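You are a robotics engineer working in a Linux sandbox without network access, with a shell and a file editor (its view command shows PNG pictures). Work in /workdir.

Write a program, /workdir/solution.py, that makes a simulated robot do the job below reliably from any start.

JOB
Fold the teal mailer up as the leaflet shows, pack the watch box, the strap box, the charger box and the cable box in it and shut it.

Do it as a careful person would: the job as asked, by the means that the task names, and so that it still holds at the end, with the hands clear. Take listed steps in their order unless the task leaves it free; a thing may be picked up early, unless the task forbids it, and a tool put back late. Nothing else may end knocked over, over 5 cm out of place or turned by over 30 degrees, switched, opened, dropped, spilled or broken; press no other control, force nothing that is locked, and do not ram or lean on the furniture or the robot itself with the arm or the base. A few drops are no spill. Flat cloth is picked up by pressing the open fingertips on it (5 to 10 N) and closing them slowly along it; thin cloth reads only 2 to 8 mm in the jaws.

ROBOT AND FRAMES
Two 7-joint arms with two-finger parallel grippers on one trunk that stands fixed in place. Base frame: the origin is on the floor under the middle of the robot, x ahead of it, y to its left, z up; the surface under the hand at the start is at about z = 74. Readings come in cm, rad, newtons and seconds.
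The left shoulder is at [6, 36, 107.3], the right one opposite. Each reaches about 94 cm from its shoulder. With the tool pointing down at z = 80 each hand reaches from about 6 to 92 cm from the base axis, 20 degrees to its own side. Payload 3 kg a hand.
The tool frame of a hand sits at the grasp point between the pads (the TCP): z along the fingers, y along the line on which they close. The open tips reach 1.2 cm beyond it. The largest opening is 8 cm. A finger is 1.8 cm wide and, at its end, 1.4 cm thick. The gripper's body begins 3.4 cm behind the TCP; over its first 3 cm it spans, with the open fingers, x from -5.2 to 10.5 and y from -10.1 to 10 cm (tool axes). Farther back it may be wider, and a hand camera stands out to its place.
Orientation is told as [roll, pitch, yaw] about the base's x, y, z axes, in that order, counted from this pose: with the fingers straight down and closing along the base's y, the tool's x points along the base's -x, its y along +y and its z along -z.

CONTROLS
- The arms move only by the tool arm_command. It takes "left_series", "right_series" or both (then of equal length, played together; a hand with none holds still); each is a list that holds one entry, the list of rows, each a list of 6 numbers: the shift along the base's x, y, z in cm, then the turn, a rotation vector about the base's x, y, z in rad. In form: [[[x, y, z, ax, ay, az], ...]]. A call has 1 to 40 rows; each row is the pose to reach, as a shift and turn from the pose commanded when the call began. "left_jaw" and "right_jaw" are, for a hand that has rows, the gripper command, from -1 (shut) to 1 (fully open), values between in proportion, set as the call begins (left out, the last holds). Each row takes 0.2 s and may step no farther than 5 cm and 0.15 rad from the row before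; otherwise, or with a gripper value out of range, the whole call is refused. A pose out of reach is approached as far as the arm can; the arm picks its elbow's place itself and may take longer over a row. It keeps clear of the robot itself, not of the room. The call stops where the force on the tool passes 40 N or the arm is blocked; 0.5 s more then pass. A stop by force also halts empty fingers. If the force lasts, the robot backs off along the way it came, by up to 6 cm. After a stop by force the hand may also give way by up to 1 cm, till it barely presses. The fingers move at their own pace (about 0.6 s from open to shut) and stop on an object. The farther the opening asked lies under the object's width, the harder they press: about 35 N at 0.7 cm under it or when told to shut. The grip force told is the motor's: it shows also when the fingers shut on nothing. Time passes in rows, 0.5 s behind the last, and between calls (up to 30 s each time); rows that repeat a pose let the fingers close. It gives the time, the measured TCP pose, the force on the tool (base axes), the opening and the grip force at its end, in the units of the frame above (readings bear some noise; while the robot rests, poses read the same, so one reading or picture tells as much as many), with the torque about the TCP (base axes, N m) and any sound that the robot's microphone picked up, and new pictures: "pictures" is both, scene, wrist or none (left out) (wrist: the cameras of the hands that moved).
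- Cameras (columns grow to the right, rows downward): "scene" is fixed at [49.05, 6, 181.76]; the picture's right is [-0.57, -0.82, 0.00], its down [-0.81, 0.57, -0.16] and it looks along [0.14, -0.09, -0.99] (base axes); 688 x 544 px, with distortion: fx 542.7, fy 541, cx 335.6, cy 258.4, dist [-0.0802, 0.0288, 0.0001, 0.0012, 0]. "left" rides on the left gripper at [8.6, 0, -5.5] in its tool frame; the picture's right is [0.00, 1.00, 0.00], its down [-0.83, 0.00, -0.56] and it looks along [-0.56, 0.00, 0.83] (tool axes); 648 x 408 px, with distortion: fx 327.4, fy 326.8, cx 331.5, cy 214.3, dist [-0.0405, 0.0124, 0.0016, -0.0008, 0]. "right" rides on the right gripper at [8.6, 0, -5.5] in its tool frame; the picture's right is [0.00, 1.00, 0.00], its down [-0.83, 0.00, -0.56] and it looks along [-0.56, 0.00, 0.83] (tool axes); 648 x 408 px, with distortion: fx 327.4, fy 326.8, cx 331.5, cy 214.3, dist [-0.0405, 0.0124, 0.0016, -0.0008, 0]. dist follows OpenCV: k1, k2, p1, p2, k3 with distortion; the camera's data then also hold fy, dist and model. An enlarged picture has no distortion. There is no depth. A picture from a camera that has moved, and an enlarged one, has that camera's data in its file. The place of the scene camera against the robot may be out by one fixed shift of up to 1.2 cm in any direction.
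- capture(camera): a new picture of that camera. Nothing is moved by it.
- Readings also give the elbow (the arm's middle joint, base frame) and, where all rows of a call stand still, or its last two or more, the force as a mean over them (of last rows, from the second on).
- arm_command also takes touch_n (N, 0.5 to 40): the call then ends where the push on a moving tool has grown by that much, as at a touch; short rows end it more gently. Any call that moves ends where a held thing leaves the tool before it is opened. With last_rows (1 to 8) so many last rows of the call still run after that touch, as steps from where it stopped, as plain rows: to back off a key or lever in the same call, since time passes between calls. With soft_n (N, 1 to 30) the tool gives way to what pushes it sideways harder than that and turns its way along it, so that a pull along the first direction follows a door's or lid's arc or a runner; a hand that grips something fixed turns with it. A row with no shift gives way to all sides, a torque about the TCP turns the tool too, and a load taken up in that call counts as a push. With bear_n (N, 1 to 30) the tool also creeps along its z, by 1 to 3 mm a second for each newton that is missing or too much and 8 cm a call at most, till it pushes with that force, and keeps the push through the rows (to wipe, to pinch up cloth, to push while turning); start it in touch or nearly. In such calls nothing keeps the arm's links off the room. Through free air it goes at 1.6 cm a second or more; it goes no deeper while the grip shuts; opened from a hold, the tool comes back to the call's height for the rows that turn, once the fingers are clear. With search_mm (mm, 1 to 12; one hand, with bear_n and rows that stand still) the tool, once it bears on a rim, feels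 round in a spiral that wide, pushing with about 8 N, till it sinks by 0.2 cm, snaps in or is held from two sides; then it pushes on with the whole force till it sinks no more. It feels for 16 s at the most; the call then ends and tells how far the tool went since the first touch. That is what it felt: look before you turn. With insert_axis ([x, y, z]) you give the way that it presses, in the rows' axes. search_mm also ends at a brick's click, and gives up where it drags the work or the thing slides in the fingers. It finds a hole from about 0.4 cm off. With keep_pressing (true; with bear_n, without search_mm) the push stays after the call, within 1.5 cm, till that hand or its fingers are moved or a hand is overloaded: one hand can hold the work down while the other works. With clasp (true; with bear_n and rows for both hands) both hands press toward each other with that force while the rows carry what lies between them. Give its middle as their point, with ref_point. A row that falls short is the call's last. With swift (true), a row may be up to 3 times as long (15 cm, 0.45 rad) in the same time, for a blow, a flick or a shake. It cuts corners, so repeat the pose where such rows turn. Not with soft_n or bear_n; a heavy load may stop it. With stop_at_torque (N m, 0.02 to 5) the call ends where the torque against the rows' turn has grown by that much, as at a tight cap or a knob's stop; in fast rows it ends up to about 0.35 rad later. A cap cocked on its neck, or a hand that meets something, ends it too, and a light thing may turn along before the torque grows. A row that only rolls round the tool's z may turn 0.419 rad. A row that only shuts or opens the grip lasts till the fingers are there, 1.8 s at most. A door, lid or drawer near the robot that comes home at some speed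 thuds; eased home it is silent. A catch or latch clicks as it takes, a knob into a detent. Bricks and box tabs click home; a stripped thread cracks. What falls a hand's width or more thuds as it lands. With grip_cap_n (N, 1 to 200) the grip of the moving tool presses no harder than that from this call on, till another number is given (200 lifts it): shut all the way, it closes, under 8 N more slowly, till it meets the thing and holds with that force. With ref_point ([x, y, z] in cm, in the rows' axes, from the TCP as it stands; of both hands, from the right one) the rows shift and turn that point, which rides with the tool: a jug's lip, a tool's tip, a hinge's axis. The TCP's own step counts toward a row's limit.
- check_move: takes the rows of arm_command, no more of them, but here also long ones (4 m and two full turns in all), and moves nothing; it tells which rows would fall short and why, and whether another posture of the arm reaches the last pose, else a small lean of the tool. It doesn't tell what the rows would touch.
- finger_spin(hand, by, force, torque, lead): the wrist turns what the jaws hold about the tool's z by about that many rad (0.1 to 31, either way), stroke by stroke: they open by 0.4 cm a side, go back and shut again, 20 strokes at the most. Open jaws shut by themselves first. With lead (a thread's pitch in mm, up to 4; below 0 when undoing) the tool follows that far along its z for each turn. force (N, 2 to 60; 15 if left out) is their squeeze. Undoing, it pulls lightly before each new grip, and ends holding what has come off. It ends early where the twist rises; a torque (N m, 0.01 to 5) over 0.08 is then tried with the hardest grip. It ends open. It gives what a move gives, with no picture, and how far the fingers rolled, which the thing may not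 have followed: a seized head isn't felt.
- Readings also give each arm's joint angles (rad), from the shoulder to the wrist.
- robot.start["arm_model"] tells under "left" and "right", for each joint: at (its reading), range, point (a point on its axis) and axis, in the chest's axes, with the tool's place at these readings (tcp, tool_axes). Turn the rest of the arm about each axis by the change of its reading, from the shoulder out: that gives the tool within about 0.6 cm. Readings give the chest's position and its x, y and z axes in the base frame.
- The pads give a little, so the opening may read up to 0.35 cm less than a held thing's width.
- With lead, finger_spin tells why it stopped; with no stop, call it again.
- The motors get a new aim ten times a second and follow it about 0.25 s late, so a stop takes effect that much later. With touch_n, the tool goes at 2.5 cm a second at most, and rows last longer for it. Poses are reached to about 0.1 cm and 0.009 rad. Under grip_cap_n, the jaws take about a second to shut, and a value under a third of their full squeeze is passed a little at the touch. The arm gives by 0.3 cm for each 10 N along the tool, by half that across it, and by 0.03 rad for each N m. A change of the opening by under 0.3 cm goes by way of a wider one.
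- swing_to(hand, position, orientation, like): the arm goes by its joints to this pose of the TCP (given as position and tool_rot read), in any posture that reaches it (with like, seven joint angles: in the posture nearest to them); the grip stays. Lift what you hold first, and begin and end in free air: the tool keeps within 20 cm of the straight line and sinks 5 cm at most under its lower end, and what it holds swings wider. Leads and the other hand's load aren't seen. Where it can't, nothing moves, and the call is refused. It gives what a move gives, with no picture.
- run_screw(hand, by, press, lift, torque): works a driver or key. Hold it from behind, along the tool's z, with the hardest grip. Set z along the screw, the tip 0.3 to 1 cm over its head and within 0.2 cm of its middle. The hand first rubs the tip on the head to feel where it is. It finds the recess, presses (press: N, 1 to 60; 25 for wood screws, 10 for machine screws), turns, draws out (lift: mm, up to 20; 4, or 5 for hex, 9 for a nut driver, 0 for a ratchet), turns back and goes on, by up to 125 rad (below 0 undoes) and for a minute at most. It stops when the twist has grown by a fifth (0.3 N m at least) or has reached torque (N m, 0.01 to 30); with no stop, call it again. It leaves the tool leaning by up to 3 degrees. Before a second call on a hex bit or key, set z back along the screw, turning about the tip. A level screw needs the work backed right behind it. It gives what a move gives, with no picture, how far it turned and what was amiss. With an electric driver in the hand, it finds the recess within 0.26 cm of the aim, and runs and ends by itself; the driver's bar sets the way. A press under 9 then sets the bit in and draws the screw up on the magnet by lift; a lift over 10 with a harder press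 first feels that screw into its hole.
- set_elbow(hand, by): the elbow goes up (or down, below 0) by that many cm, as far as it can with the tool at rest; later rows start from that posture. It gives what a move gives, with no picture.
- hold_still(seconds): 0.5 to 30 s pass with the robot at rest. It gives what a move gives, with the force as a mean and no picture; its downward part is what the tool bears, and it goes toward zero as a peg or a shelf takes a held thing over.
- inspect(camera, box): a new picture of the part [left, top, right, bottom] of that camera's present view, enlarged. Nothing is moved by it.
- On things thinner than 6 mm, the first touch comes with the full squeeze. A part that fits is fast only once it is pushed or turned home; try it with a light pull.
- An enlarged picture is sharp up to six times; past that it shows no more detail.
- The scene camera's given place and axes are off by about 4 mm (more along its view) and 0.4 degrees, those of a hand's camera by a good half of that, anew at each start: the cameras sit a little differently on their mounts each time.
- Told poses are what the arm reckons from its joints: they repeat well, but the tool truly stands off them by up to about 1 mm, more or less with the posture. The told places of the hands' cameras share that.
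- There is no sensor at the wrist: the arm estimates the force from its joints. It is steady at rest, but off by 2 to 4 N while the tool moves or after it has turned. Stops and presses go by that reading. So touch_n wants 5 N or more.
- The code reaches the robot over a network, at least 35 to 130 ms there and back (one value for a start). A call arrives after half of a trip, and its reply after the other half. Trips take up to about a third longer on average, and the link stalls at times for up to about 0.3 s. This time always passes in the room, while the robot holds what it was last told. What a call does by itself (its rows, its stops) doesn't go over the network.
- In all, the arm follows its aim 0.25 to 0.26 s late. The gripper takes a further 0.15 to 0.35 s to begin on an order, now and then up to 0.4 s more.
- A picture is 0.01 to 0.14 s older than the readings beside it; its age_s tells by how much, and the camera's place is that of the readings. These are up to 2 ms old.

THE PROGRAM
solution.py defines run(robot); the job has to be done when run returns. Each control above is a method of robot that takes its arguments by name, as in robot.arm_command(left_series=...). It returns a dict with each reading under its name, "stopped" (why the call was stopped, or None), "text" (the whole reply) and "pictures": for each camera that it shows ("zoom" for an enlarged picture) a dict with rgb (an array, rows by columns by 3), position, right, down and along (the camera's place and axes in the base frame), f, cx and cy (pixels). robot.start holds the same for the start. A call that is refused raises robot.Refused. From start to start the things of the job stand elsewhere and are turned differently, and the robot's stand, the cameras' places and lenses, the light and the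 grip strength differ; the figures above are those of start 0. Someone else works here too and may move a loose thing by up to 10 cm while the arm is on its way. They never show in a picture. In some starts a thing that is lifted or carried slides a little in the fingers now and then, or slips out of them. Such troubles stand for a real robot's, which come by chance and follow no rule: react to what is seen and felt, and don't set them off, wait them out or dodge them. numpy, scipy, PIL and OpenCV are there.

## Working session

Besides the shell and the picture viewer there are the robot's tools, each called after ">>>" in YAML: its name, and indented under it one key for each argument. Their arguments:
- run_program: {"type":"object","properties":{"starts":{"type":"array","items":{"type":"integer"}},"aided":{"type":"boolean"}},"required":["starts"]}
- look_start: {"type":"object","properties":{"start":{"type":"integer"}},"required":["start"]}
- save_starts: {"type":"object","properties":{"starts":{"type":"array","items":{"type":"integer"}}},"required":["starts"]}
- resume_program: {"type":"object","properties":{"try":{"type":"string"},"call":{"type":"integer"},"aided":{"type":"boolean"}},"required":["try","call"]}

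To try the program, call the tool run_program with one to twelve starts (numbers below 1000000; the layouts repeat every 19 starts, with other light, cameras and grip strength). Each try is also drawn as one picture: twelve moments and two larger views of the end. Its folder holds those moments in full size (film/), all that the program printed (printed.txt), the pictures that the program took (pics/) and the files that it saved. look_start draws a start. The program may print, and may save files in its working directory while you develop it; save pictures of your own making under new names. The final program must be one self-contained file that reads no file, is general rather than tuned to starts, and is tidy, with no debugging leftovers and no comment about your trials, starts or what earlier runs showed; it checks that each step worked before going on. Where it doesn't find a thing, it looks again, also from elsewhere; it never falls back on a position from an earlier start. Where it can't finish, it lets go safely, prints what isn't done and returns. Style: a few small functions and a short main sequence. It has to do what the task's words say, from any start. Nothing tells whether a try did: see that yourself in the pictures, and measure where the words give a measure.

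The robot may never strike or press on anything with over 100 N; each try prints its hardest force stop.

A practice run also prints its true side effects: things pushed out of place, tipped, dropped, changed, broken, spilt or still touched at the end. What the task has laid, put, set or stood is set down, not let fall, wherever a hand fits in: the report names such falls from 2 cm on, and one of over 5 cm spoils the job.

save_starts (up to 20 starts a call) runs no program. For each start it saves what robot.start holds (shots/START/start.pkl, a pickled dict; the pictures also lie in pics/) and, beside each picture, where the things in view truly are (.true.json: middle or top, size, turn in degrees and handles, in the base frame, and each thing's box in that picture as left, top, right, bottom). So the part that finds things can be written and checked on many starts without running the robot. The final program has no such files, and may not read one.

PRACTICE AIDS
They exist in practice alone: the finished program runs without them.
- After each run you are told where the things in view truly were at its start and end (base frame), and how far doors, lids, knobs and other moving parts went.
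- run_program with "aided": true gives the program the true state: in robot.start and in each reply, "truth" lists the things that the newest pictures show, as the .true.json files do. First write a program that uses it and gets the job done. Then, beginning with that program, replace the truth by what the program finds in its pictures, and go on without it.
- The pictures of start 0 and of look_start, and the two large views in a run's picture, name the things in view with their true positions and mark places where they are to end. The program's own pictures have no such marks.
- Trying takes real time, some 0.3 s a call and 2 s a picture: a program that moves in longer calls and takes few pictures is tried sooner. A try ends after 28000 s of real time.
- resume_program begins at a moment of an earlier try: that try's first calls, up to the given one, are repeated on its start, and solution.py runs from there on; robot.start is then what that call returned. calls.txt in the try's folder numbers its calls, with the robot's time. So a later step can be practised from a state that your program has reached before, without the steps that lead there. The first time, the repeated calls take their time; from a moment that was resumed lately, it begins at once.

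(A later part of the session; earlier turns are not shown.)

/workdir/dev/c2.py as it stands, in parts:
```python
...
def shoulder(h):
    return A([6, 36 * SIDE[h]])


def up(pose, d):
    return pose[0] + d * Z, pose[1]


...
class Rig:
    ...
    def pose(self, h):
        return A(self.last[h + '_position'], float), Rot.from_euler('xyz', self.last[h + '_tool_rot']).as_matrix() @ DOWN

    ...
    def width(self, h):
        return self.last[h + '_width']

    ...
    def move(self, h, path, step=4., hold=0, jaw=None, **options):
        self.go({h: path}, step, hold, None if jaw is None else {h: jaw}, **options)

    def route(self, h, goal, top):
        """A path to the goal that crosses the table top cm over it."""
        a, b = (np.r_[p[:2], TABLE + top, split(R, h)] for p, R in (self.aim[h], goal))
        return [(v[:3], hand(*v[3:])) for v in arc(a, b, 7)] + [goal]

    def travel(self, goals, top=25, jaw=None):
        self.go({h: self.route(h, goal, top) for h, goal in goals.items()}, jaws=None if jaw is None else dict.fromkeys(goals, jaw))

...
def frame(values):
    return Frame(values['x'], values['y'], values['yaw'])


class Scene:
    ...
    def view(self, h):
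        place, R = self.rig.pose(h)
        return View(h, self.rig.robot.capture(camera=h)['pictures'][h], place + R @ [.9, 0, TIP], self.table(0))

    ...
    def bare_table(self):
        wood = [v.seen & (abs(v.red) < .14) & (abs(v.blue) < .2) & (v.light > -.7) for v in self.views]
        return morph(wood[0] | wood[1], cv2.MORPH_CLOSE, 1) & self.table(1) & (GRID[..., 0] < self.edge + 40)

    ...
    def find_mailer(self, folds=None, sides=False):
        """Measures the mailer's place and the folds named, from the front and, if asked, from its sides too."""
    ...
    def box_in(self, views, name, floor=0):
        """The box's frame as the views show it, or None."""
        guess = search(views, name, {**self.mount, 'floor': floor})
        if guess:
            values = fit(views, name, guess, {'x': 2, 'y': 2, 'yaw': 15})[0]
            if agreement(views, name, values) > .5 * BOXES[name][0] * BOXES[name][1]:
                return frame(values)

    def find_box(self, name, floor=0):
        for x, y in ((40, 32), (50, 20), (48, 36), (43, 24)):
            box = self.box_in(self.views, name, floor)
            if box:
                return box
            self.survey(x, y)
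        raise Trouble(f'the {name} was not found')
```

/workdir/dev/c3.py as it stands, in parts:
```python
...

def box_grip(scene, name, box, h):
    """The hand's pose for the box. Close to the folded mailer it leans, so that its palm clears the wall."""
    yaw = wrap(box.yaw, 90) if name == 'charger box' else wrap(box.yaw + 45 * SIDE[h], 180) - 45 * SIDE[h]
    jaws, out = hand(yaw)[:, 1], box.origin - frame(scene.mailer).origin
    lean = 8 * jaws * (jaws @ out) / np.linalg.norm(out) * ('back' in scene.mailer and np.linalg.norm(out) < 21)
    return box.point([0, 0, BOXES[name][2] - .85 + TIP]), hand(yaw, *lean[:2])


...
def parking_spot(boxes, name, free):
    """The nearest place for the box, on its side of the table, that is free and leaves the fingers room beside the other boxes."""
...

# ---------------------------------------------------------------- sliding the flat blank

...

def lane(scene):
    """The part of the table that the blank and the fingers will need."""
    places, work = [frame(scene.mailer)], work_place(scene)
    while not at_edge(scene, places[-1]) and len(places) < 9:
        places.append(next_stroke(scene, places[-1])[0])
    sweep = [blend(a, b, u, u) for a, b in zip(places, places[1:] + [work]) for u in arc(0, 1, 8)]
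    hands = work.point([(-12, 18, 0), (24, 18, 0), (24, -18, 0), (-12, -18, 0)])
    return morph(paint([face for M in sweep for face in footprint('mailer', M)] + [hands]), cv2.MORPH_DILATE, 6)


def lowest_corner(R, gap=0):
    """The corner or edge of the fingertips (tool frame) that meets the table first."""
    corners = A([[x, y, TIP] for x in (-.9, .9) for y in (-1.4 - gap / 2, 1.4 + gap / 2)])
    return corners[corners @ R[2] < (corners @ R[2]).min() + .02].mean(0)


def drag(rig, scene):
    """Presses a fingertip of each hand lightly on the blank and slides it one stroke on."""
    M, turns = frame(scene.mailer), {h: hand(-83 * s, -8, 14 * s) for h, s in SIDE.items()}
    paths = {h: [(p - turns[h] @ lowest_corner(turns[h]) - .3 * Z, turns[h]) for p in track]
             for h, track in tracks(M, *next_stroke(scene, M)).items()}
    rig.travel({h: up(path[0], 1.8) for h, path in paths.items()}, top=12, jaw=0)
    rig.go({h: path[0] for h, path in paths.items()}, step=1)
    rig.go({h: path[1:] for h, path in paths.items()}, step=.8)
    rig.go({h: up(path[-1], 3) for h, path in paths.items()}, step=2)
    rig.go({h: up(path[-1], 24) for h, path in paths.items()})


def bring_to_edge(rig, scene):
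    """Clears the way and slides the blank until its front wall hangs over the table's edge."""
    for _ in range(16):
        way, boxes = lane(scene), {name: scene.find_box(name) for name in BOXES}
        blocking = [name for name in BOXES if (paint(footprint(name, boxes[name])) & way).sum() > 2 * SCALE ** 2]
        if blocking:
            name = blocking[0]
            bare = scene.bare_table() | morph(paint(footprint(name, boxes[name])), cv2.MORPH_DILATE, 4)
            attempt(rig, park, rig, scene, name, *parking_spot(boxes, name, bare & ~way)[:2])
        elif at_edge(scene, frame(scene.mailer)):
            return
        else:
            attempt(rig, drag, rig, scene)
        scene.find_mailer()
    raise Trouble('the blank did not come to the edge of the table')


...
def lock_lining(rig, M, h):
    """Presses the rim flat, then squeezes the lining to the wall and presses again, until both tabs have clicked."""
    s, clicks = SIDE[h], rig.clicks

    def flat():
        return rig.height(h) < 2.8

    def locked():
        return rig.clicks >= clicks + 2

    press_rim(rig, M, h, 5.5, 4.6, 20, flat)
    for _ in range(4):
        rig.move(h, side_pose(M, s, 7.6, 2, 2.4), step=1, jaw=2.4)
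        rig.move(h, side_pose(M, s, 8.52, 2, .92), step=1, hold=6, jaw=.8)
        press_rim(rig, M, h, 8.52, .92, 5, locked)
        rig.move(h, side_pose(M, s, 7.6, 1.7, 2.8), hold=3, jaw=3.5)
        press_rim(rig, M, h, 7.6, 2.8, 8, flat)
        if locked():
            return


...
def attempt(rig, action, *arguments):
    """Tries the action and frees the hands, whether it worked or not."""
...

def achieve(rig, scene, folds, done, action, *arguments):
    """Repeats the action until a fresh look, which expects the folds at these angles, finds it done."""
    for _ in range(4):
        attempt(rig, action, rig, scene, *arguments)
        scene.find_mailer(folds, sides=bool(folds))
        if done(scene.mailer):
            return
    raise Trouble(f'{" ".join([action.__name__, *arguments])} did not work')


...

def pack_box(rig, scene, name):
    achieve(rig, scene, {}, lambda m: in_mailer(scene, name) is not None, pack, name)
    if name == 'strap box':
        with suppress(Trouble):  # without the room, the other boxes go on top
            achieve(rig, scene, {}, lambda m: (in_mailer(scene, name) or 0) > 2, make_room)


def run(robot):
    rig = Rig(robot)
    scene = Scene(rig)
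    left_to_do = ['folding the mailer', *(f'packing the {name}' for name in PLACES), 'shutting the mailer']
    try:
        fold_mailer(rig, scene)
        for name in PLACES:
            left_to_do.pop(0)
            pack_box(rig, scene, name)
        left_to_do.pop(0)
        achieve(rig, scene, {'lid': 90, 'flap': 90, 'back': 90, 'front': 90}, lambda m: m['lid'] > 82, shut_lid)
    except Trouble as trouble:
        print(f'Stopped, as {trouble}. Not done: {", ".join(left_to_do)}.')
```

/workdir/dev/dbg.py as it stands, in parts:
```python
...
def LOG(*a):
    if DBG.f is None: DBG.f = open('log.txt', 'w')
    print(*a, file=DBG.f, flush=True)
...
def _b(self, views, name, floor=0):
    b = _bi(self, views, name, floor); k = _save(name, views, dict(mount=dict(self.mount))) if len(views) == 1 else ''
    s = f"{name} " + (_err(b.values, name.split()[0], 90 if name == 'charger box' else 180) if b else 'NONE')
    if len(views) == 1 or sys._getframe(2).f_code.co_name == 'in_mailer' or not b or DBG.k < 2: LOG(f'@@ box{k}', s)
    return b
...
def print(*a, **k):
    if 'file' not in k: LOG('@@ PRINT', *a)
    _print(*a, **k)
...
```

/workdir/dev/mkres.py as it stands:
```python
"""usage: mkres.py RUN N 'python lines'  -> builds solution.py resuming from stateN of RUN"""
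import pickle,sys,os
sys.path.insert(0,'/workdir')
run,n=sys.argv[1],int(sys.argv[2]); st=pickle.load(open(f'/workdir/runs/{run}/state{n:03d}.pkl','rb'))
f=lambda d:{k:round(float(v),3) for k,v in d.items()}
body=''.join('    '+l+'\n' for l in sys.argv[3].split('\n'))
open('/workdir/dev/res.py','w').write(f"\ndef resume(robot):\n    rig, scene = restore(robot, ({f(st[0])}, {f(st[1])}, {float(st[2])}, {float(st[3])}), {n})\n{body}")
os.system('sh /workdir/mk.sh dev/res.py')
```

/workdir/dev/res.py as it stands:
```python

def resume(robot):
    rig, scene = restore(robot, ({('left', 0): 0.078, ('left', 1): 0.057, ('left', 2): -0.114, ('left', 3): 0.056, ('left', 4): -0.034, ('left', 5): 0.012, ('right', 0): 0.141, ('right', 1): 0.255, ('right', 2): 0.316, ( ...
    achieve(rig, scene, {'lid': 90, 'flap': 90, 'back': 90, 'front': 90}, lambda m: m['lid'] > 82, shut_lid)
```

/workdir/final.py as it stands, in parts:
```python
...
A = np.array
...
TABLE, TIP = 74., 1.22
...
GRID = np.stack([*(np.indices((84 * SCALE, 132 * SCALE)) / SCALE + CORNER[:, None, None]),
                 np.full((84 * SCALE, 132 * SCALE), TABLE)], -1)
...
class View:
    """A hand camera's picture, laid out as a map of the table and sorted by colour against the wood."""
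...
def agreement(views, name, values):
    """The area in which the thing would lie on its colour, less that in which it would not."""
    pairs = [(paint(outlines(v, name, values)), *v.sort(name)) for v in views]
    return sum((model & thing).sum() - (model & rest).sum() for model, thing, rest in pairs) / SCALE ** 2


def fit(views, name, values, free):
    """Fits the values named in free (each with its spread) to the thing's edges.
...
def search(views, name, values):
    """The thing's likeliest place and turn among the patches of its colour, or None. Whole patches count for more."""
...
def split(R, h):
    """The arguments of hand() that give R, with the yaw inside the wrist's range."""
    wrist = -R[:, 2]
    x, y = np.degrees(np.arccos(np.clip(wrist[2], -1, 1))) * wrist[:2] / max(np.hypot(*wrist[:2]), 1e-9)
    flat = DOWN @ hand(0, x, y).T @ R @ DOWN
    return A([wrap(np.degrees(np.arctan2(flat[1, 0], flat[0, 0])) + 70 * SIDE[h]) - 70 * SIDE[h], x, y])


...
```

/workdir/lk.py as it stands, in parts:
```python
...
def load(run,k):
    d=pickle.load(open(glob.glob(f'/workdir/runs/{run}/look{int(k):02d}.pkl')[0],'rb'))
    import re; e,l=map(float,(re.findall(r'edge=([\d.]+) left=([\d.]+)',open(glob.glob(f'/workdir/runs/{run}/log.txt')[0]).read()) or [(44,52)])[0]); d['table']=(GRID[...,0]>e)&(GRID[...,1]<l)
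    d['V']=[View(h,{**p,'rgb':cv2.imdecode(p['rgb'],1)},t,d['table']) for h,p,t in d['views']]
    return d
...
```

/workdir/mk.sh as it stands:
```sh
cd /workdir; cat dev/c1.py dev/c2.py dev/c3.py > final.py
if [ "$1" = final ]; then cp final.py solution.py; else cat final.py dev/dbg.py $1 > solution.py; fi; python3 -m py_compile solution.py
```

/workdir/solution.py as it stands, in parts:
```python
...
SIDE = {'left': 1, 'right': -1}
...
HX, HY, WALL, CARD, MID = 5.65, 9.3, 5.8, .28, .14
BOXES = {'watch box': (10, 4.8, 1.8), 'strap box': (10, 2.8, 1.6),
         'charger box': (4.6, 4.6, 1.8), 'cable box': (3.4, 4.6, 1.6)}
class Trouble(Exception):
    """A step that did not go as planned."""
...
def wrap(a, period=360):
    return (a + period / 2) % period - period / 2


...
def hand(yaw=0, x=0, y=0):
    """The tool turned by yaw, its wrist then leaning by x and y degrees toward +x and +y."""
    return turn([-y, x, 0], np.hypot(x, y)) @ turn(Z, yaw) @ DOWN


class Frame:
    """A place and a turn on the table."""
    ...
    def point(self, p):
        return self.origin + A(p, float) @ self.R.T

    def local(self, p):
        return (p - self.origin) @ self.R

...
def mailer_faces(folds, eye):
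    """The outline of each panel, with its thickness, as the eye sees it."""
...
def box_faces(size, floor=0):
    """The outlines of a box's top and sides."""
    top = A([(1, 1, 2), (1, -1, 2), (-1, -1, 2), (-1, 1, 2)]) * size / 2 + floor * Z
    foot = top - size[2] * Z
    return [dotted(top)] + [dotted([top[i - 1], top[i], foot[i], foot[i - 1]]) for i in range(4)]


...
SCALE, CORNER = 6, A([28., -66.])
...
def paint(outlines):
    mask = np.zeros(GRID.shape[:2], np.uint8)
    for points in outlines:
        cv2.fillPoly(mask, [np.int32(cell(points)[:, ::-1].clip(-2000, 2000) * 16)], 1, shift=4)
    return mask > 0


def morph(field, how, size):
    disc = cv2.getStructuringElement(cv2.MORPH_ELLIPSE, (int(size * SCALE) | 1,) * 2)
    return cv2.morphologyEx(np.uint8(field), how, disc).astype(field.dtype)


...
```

View /workdir/view/a.png

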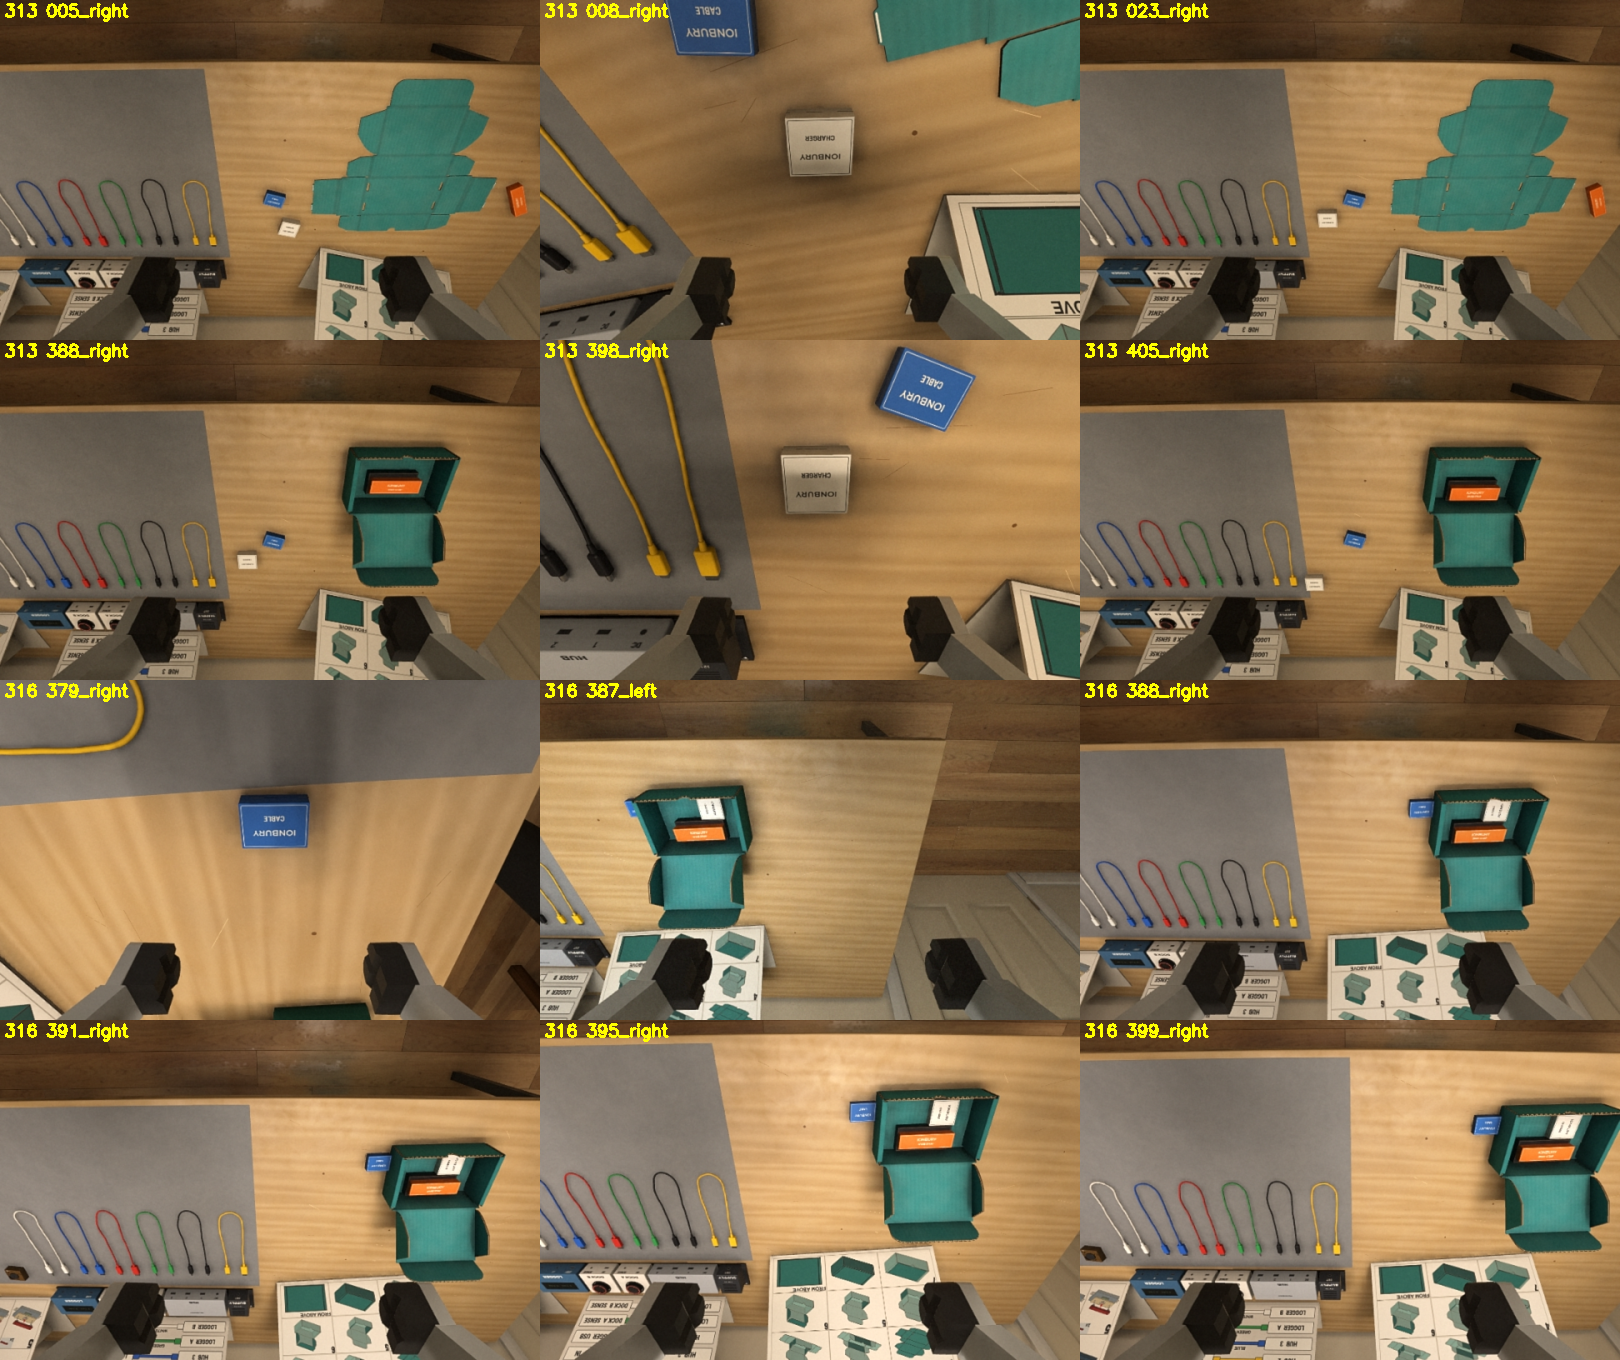

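```bash
cd /workdir; cat >> lk.py <<'E'
def pic(run,n,edge=44,left=52):
    """View from a saved picture, e.g. pic('068_start316','388_right')"""
    import json
    f=f'/workdir/runs/{run}/pics/{n}'; j=json.load(open(f+'.json')); j['rgb']=cv2.imread(f+'.png')[:,:,::-1].copy()
    ax=A([j['right'],j['down'],j['along']]).T; T=A([[0,1,0],[-.83,0,-.56],[-.56,0,.83]]).T; R=ax@np.linalg.inv(T)
    return View(n.split('_')[1],j,A(j['position'])+R@(A([.9,0,TIP])-[8.6,0,-5.5]),(GRID[...,0]>edge)&(GRID[...,1]<left))
E
python3 - <<'E'
from lk import *
for a,b in (('387_left','388_right'),('390_left','391_right'),('394_left','395_right'),('398_left','399_right')):
    V=[pic('068_start316',n) for n in (a,b)]
    for vs in (V,V[:1],V[1:]):
        g=search(vs,'cable box',{'floor':0})
        if g:
            v=fit(vs,'cable box',g,{'x':2,'y':2,'yaw':15})[0]
            print(a,[x.h for x in vs],np.round([v['x'],v['y'],v['yaw']],1),[round(agreement([x],'cable box',v),1) for x in vs])
        else: print(a,[x.h for x in vs],None)
E
grep -l -E "slipped" runs/0[56]*/log.txt | while read f; do echo $f; grep -B4 -A1 -E "PRINT.*slipped" $f | cut -c1-190; done
```

```text
387_left ['left', 'right'] [ 56.3 -11.2  -1.6] [np.float64(-16.3), np.float64(16.7)]
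387_left ['left'] None
387_left ['right'] [ 56.4 -11.1   2.1] [np.float64(17.7)]
390_left ['left', 'right'] None
390_left ['left'] None
390_left ['right'] [ 56.4 -11.    0.2] [np.float64(18.2)]
394_left ['left', 'right'] [ 56.3 -11.3   0.2] [np.float64(-11.4), np.float64(16.1)]
394_left ['left'] None
394_left ['right'] [ 56.3 -11.2   3.2] [np.float64(15.7)]
398_left ['left', 'right'] None
398_left ['left'] None
398_left ['right'] [ 56.3 -11.    0.4] [np.float64(18.5)]
runs/061_start203/log.txt
#290 pick:543 t=709 L p=[17.74,32.95,1.94] F=[0,1,2] w=2.68 || 
#291 pick:545 t=710 L p=[17.72,32.91,4.96] F=[0,0,0] w=2.68 || strap=(76.7,32.0,z3.8,120) 
#292 pack:598 t=715 L p=[-2.56,5.83,10.03] F=[-1,-2,0] STOP:stopped in row 20 (left hand): the held thing left the tool; the commanded pose is now the || strap=(57.5,16.1,z0.8,88) 
#293 pack:598 t=716 L p=[0.92,0.31,9.49] F=[0,0,0] || 
@@ PRINT pack: the strap box slipped
#294 let_go:407 t=719 || 
```

```bash
cd /workdir; ls runs/068_start317/pics/*.png | xargs -n1 basename | tail -24 | tr '\n' ' ' | sed 's/.png//g; s/_left/L/g; s/_right/R/g'; echo; python3 - <<'E'
from lk import *
import os
for run,name,lo,hi in (('067_start302','strap box',405,452),('068_start317','charger box',330,400)):
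    fs=sorted(os.path.basename(f)[:-4] for f in glob.glob(f'runs/{run}/pics/*.png'))
    for n in fs:
        if lo<=int(n[:3])<=hi and ('left' in n)==(name=='strap box'):
            v=pic(run,n); g=search([v],name,{'floor':0})
            if g: g=fit([v],name,g,{'x':2,'y':2,'yaw':15})[0]
            print(run,n,round(v.eye[2]),g and np.round([g['x'],g['y'],g['yaw']],1))
E
sed -n '358,385p' runs/067_start302/calls.txt | awk '{printf "%s@%s:%s ", $1,$2,substr($4,1,3)}'; echo; sed -n '326,340p' runs/068_start316/calls.txt | awk '{printf "%s@%s:%s ", $1,$2,substr($4,1,3)}'; grep -hE "left the tool" runs/0[56]*/log.txt | grep -E " (pick|pack|park|set_down):" | cut -c1-230
```

```text
302R 305L 306R 308L 321L 322R 324L 336L 337R 343L 344R 346R 355L 356R 359R 371L 372R 374R 388L 389R 405L 406R 408L 409R 
067_start302 407_left 125 [50.1 43.9 76.3]
067_start302 410_left 92 [50.2 44.2 76.6]
067_start302 421_left 125 [56.9 19.4 89.8]
067_start302 424_left 92 [57.1 19.7 89.6]
067_start302 432_left 125 [57.1 19.4 89.8]
067_start302 435_left 92 [57.2 19.7 90.4]
067_start302 448_left 125 [60.8 -1.4 90.1]
068_start317 337_right 125 [ 57.1 -39.2  47. ]
068_start317 344_right 125 [ 57.  -39.2  47.5]
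068_start317 346_right 93 [ 57.  -39.5  45.3]
068_start317 356_right 125 [ 57.3 -22.    1.9]
068_start317 359_right 93 [ 57.3 -21.9   0.4]
068_start317 372_right 125 [57.4  3.  -0.5]
068_start317 374_right 92 [ 91.7 -46.6  86.6]
068_start317 389_right 126 [57.4  3.  -0.9]
358@886.0:arm 359@886.1:cap 360@888.0:arm 361@889.6:arm 362@892.1:arm 363@893.5:arm 364@897.6:arm 365@899.6:arm 366@902.1:arm 367@906.9:arm 368@908.8:swi 369@909.0:cap 370@909.1:cap 371@915.1:arm 372@915.2:cap 373@917.2:arm 374@918.8:arm 375@921.0:arm 376@922.4:arm 377@923.2:arm 378@925.8:arm 379@930.7:arm 380@930.8:cap 381@931.0:cap 382@937.0:arm 383@937.2:cap 384@939.1:arm 385@940.7:arm 
326@774.3:arm 327@778.0:arm 328@779.6:swi 329@779.6:cap 330@779.7:cap 331@785.7:arm 332@785.8:cap 333@787.6:arm 334@789.1:arm 335@791.3:arm 336@792.6:arm 337@797.9:arm 338@800.2:arm 339@803.7:arm 340@803.8:cap #37 pick:528 t=76 R p=[-6.27,28.14,4.78] F=[4,-1,0] STOP:stopped in row 4 (right hand): the held thing left the tool; the commanded pose is now the || 
#292 pack:598 t=715 L p=[-2.56,5.83,10.03] F=[-1,-2,0] STOP:stopped in row 20 (left hand): the held thing left the tool; the commanded pose is now the || strap=(57.5,16.1,z0.8,88) 
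```

```bash
cd /workdir
python3 - <<'E'
s=open('dev/c3.py').read()
a=s.index('def box_grip('); b=s.index('# ---------------------------------------------------------------- sliding the flat blank')
new='''def nearer_hand(box):
    return 'left' if box.origin[1] > 0 else 'right'


def box_grip(name, box, h):
    yaw = wrap(box.yaw, 90) if name == 'charger box' else wrap(box.yaw + 45 * SIDE[h], 180) - 45 * SIDE[h]
    return box.point([0, 0, BOXES[name][2] - .85 + TIP]), hand(yaw)


def holds(rig, h, name):
    return abs(rig.width(h) - BOXES[name][1] + .15) < .5


def footprint(name, M):
    faces = mailer_faces({}, Z) if name == 'mailer' else box_faces(BOXES[name])[:1]
    return [M.point(face) for face in faces]


def reach(points):
    """How far the points lie from the nearer shoulder."""
    return np.linalg.norm(abs(points[..., :2]) - shoulder('left'), axis=-1)


def handy(scene, points):
    """Whether an upright hand gets at a box there: within reach, and with its palm clear of the folded mailer."""
    return (reach(points) < 79.8) & (('back' not in scene.mailer) | (abs(frame(scene.mailer).local(points)[..., 1]) > 20.5))


def free_spot(scene, name, box, allowed):
    """The nearest allowed place on the box's side of the bare table that leaves the fingers room beside the other boxes."""
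    others = [footprint(n, other)[0] for n in BOXES if n != name for other in [scene.box_in(scene.views, n)] if other]
    bare = scene.bare_table() | morph(paint(footprint(name, box)), cv2.MORPH_DILATE, 4)
    free = allowed & bare & handy(scene, GRID) & ~morph(paint(others), cv2.MORPH_DILATE, 6)
    room = np.ones(np.int32((A(BOXES[name][:2]) + 1.5) * SCALE))
    spots = GRID[(cv2.erode(np.uint8(free), room) > 0) & (GRID[..., 1] * box.origin[1] > 0)]
    if not len(spots):
        raise Trouble(f'there is no room to put the {name} aside')
    return spots[np.argmin(np.linalg.norm(spots - box.origin, axis=1))]


def lowest_corner(R, gap=0):
    """The corner or edge of the fingertips (tool frame) that meets the table first."""
    corners = A([[x, y, TIP] for x in (-.9, .9) for y in (-1.4 - gap / 2, 1.4 + gap / 2)])
    return corners[corners @ R[2] < (corners @ R[2]).min() + .02].mean(0)


def slide_box(rig, name, box, goal, R):
    """Feels for the top of the box, which may be leaning on a wall, and slides it to the goal under a fingertip."""
    h = nearer_hand(box)
    start, end = ((p + BOXES[name][2] * Z - R @ lowest_corner(R), R) for p in (box.origin, goal))
    rig.travel({h: up(start, 6)}, top=14, jaw=0)
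    with suppress(Trouble):
        rig.move(h, up(start, -.5), step=.4, touch_n=8)
    rig.move(h, up(rig.pose(h), -.3))
    rig.move(h, up(end, -.3), step=1, touch_n=20)


def fetch(rig, scene, name, box):
    """Slides a box that lies too far off, or too near the mailer, to where it can be gripped."""
    s, far = SIDE[nearer_hand(box)], reach(box.origin) > 79.8
    if reach(box.origin) > 90:
        raise Trouble(f'the {name} is out of reach')
    slide_box(rig, name, box, free_spot(scene, name, box, reach(GRID) < 76), hand(-160 * s, -35) if far else hand(-90 * s, 0, 12 * s))


def look_closely(rig, scene, name, box, h):
    """Brings the open hand over the box, follows it if it has moved, and gives its frame."""
    for height in (11, 16, 22, 11):
        if not handy(scene, box.origin):
            return box
        rig.travel({h: up(box_grip(name, box, h), height)}, top=height + 3, jaw=BOXES[name][1] + 2.2)
        seen = scene.box_in([scene.view(h)], name)
        shift = np.linalg.norm(seen.origin - box.origin) if seen else np.inf
        if shift < 2:
            return seen
        box = seen if shift < 13 else box
    raise Trouble(f'the {name} was not seen from close by')


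def pick(rig, scene, name):
    """Lifts the box from the table and tells with which hand."""
    box = scene.find_box(name)
    h = nearer_hand(box)
    box = look_closely(rig, scene, name, box, h)
    if not handy(scene, box.origin):
        fetch(rig, scene, name, box)
        raise Trouble(f'the {name} had to be slid to a better place first')
    grip = box_grip(name, box, h)
    rig.travel({h: up(grip, 2.5)}, top=11)
    rig.move(h, grip, step=1.2, touch_n=15)
    rig.move(h, grip, hold=5, jaw=0)
    if holds(rig, h, name):
        rig.move(h, up(grip, 3), step=1.5)
    if not holds(rig, h, name):
        raise Trouble(f'the {name} was not gripped')
    return h


def carry(rig, h, name, path):
    """Takes the box along the path. Where the way is barred, it is lowered until it rests on something."""
    try:
        rig.move(h, path, step=2.5)
    except Trouble:
        rig.move(h, up(rig.aim[h], 2 - rig.height(h)), step=1.2, touch_n=10)
        raise
    if not holds(rig, h, name):
        raise Trouble(f'the {name} slipped')


def set_down(rig, h, name, pose):
    """Lowers the box to the pose and leaves it there."""
    rig.move(h, pose, step=1.2)
    if not holds(rig, h, name):
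        raise Trouble(f'the {name} slipped')
    rig.move(h, pose, hold=4, jaw=BOXES[name][1] + .5)
    rig.move(h, up(pose, 7), step=2)


def park(rig, scene, name, spot):
    h = pick(rig, scene, name)
    grip = box_grip(name, Frame(*spot[:2], 0), h)
    carry(rig, h, name, rig.route(h, up(grip, 3), 5.5))
    set_down(rig, h, name, up(grip, .1))


# For each box: the way of the hand in the mailer, which ends where it lets go; the hand's turn; its lean away from the lid.
PLACES = {'watch box': ([(.8, 0, 4.3)], 90, 11),
          'strap box': ([(.9, 0, 4.7)], 90, 10),
          'charger box': ([(-2.6, 2.9, 3.15), (-2.1, 2.9, 3.15)], 0, 0),
          'cable box': ([(-2.1, -2.9, 3.45)], 0, 0)}


def pack(rig, scene, name):
    """Carries the box low over the table and lowers it into the mailer. If it meets the rim, it goes back where it lay."""
    M, (stops, yaw, lean) = frame(scene.mailer), PLACES[name]
    h = pick(rig, scene, name)
    s, (x, y, _), R, lifted = SIDE[h], stops[0], hand(-yaw * SIDE[h], -lean), rig.aim[h]
    way = rig.route(h, M.pose([-2.5, 22 * s, 6.5], R), 5.5)
    way += [M.pose(p, R) for p in ((-2.5, 17 * s, 10), (-2.5, y, 10), (x, y, 9.5))]
    carry(rig, h, name, way)
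    with suppress(Trouble):
        rig.move(h, [M.pose(p, R) for p in stops], step=1.2, touch_n=10)
    if rig.height(h) > 6:
        carry(rig, h, name, way[::-1] + [lifted])
        set_down(rig, h, name, up(lifted, -2.9))
        raise Trouble(f'the {name} did not go in')
    set_down(rig, h, name, rig.aim[h])


def floor_of(name):
    """The height at which the box lies in the mailer."""
    return CARD + BOXES['watch box'][2] * (name == 'strap box')


def off_place(scene, name):
    """How far the box lies from its place in the mailer, in x and y; infinitely far if it is not inside."""
    x, y, _ = frame(scene.mailer).local(scene.find_box(name, floor_of(name)).origin)
    return A([x, y]) - PLACES[name][0][-1][:2] if abs(x) < 5.5 and abs(y) < 9 else np.full(2, np.inf)


def put_right(rig, scene, name):
    """Slides a box that has fallen into the mailer away from the wall, where it would be in the way of the lid's wing."""
    M = frame(scene.mailer)
    slide_box(rig, name, scene.find_box(name, floor_of(name)), M.point([*PLACES[name][0][-1][:2], floor_of(name)]), M.R @ hand())


def make_room(rig, scene):
    """Pushes the watch box, with the strap box on it, to the back wall."""
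    path = [frame(scene.mailer).pose([x, 0, z], hand()) for x, z in ((-3.6, 9), (-3.6, 2.9), (.4, 2.9), (-1, 2.9), (-1, 9))]
    rig.travel({'right': path[0]}, top=14, jaw=0)
    rig.move('right', path[1:], step=1, touch_n=10)


'''
s=s[:a]+new+s[b:]
a=s.index('def lowest_corner', s.index('def lane(')); b=s.index('def drag(')
s=s[:a]+s[b:]
s=s.replace('''            name = blocking[0]
            bare = scene.bare_table() | morph(paint(footprint(name, boxes[name])), cv2.MORPH_DILATE, 4)
            attempt(rig, park, rig, scene, name, *parking_spot(boxes, name, bare & ~way)[:2])
''','''            attempt(rig, park, rig, scene, blocking[0], free_spot(scene, blocking[0], boxes[blocking[0]], ~way))
''')
s=s.replace("    for _ in range(4):\n        attempt(rig, action, rig, scene","    for _ in range(tries):\n        attempt(rig, action, rig, scene").replace("def achieve(rig, scene, folds, done, action, *arguments):","def achieve(rig, scene, folds, done, action, *arguments, tries=4):")
a=s.index('def pack_box('); b=s.index('def run(')
s=s[:a]+'''def pack_box(rig, scene, name):
    def in_line(_):
        return abs(off_place(scene, name)[1]) < 2

    achieve(rig, scene, {}, lambda m: np.isfinite(off_place(scene, name)[0]), pack, name, tries=8)
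    with suppress(Trouble):  # where these fail, the other boxes go on top
        if not in_line(None):
            achieve(rig, scene, {}, in_line, put_right, name)
        if name == 'strap box':
            achieve(rig, scene, {}, lambda m: off_place(scene, name)[0] > 1.1, make_room)


'''+s[b:]
open('dev/c3.py','w').write(s)
s=open('dev/c2.py').read()
s=s.replace('''        """The box's frame as the views show it, or None."""
        guess = search(views, name, {**self.mount, 'floor': floor})
        if guess:
            values = fit(views, name, guess, {'x': 2, 'y': 2, 'yaw': 15})[0]
            if agreement(views, name, values) > .5 * BOXES[name][0] * BOXES[name][1]:
                return frame(values)
''','''        """The box's frame as the views show it, or None. It may be hidden from one of them."""
        for some in [views] + [[v] for v in views if len(views) > 1]:
            guess = search(some, name, {**self.mount, 'floor': floor})
            if guess:
                values = fit(some, name, guess, {'x': 2, 'y': 2, 'yaw': 15})[0]
                if agreement(some, name, values) > .5 * BOXES[name][0] * BOXES[name][1]:
                    return frame(values)
''')
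open('dev/c2.py','w').write(s)
s=open('dev/dbg.py').read()
s=s.replace("== 'in_mailer'","in ('off_place', 'pick')")
open('dev/dbg.py','w').write(s)
E
cat > dev/drops.txt <<'E'
_carry = carry
def _c(rig, h, name, path):
    if DROPS.get(name) and len(path) > 9:
        y = DROPS[name].pop(0); LOG('@@ DROP', name, y)
        rig.move(h, path[:-2] + [(frame(scene.mailer).point([-2.5, y, 10]), path[-2][1])], step=2.5)
        rig.move(h, rig.aim[h], hold=6, jaw=8); raise Trouble('test drop')
    _carry(rig, h, name, path)
globals()['carry'] = _c
scene.find_mailer()
for name in PLACES:
    try: pack_box(rig, scene, name)
    except Trouble as t: print('FAILED', t)
achieve(rig, scene, {'lid': 90, 'flap': 90, 'back': 90, 'front': 90}, lambda m: m['lid'] > 82, shut_lid, tries=1)
E
python3 dev/mkres.py 065_start216 280 "DROPS = {'watch box': [11.5, 7], 'strap box': [14.7, 7.5], 'charger box': [-10, -7.5], 'cable box': [-12, -6.6]}
$(cat dev/drops.txt)"; tail -5 solution.py | cut -c1-120
```

```text
    scene.find_mailer()
    for name in PLACES:
        try: pack_box(rig, scene, name)
        except Trouble as t: print('FAILED', t)
    achieve(rig, scene, {'lid': 90, 'flap': 90, 'back': 90, 'front': 90}, lambda m: m['lid'] > 82, shut_lid, tries=1)
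```

>>> resume_program:
  try: "065_start216"
  call: 280
  aided: true

```text
start 216: the program crashed; ended at 1442 s after 361 calls; force stops 6, the hardest at 56 N; side effects: po charger was dropped, not set down; charger box was let fall 6 cm into its place; cable box was let fall 3 cm into its place; picture: runs/069_start216/film.png
truly, at the start (base frame, cm): teal mailer middle [60.5, -2.0, 74.1], turned -90.0 degrees; watch box middle [71.3, 37.6, 74.9], turned -13.0 degrees; teal mailer inside top [60.9, -2.0, 74.3], turned -90.0 degrees; strap box middle [61.7, 29.5, 74.8], turned -75.0 degrees; charger box middle [54.2, -35.3, 74.9], turned 171.0 degrees; cable box middle [61.4, -28.6, 74.8], turned 145.0 degrees; teal mailer right inner wall middle [60.5, -20.6, 74.1], turned to 0.0 degrees (shut 90.0, open 0.0); teal mailer right wall top middle [60.5, -17.5, 74.1], turned to 0.0 degrees (shut 90.0, open 0.0); teal mailer left inner wall middle [60.5, 16.7, 74.1], turned to 0.0 degrees (shut 90.0, open 0.0); teal mailer left wall top middle [60.5, 13.5, 74.1], turned to 0.0 degrees (shut 90.0, open 0.0); teal mailer right front ear middle [52.1, -13.5, 74.1], turned to -0.0 degrees (shut 90.0, open 0.0); teal mailer right outer wall middle [60.5, -14.2, 74.1], turned to -0.0 degrees (shut 90.0, open 0.0); teal mailer left front ear middle [52.1, 9.5, 74.1], turned to -0.0 degrees (shut 90.0, open 0.0); teal mailer left outer wall middle [60.5, 10.3, 74.1], turned to -0.0 degrees (shut 90.0, open 0.0); teal mailer right back ear middle [68.9, -13.5, 74.1], turned to 0.0 degrees (shut 90.0, open 0.0); teal mailer left back ear middle [68.9, 9.5, 74.1], turned to 0.0 degrees (shut 90.0, open 0.0)
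truly, at the end (base frame, cm): teal mailer middle [58.7, -4.2, 74.1], turned -90.0 degrees; watch box middle [57.2, -5.7, 75.2], turned -90.0 degrees; teal mailer inside top [59.1, -4.2, 74.3], turned -90.0 degrees; strap box middle [61.6, -6.6, 75.1], turned -97.0 degrees; charger box middle [55.8, -11.7, 76.6], turned -179.0 degrees; cable box middle [56.2, -6.4, 76.9], turned -89.0 degrees; teal mailer tuck flap middle [58.9, -4.2, 90.9], turned to 66.7 degrees (shut 90.0, open 0.0); teal mailer right lid wing middle [60.7, -12.1, 84.8], turned to 97.7 degrees (shut 90.0, open 0.0); teal mailer left lid wing middle [60.7, 3.8, 84.8], turned to 95.7 degrees (shut 90.0, open 0.0); teal mailer right wall top middle [58.7, -13.2, 80.0], turned to 88.7 degrees (shut 90.0, open 0.0); teal mailer lid middle [62.8, -4.2, 85.3], turned to 13.6 degrees (shut 90.0, open 0.0)
truly, parts that move: teal mailer right inner wall turns from 90 (shut) to 0 (open) degrees: 0 at the start, 0 to 108.9 on the way, 90.6 at the end; teal mailer right wall top turns from 90 (shut) to 0 (open) degrees: 0 at the start, -0.1 to 91.6 on the way, 88.7 at the end; teal mailer left inner wall turns from 90 (shut) to 0 (open) degrees: 0 at the start, 0 to 109.4 on the way, 92 at the end; teal mailer left wall top turns from 90 (shut) to 0 (open) degrees: 0 at the start, -0.5 to 89 on the way, 87.3 at the end; teal mailer right front ear turns from 90 (shut) to 0 (open) degrees: -0 at the start, -6.9 to 146.4 on the way, 89.5 at the end; teal mailer right outer wall turns from 90 (shut) to 0 (open) degrees: -0 at the start, -0 to 90.4 on the way, 89.5 at the end; teal mailer left front ear turns from 90 (shut) to 0 (open) degrees: -0 at the start, -6.9 to 144.3 on the way, 89.5 at the end; teal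 mailer left outer wall turns from 90 (shut) to 0 (open) degrees: -0 at the start, -0.7 to 90.5 on the way, 89.5 at the end
was stopped (stopped in row 8 (right hand): the force on the tool passed its limit at 40 N (the readings are from after the stop); the commanded pose is now the measured one)
pack: test drop
pack: the charger box had to be slid to a better place first
pack: test drop
pack: the charger box had to be slid to a better place first
pack: the charger box is out of reach
pack: the charger box is out of reach
pack: the charger box is out of reach
pack: the charger box is out of reach
FAILED pack charger box did not work
pack: test drop
pack: the cable box had to be slid to a better place first
pack: test drop
pack: the cable box had to be slid to a better place first
put_right: a move was stopped (stopped in row 3 (right hand): the force on the tool changed by as much as was asked; the commanded pose now lies on the row's line, as far along as the tool got)
put_right: a move was stopped (stopped in row 3 (right hand): the force on the tool changed by as much as was asked; the commanded pose now lies on the row's line, as far along as the tool got)
put_right: a move was stopped (stopped in row 3 (right hand): the force on the tool changed by as much as was asked; the commanded pose now lies on the row's line, as far along as the tool got)
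put_right: a move was stopped (stopped in row 3 (right hand): the force on the tool changed by as much as was asked; the commanded pose now lies on the row's line, as far along as the tool got)
shut_lid: a move was stopped (stopped in row 7 (right hand): the force on the tool passed its limit at 56 N (the readings are from after the stop); the commanded pose is now the measured one)
Traceback (most recent call last):
  File "solution.py", line 1262, in run
    try: (resume if 'resume' in globals() else _run)(Spy(robot))
         ~~~~~~~~~~~~~~~~~~~~~~~~~~~~~~~~~~~~~~~~~~~^^^^^^^^^^^^
  File "solution.py", line 1287, in resume
    achieve(rig, scene, {'lid': 90, 'flap': 90, 'back': 90, 'front': 90}, lambda m: m['lid'] > 82, shut_lid, tries=1)
    ~~~~~~~^^^^^^^^^^^^^^^^^^^^^^^^^^^^^^^^^^^^^^^^^^^^^^^^^^^^^^^^^^^^^^^^^^^^^^^^^^^^^^^^^^^^^^^^^^^^^^^^^^^^^^^^^^
  File "solution.py", line 1131, in achieve
    raise Trouble(f'{" ".join([action.__name__, *arguments])} did not work')
<run_path>.Trouble: shut_lid did not work
```

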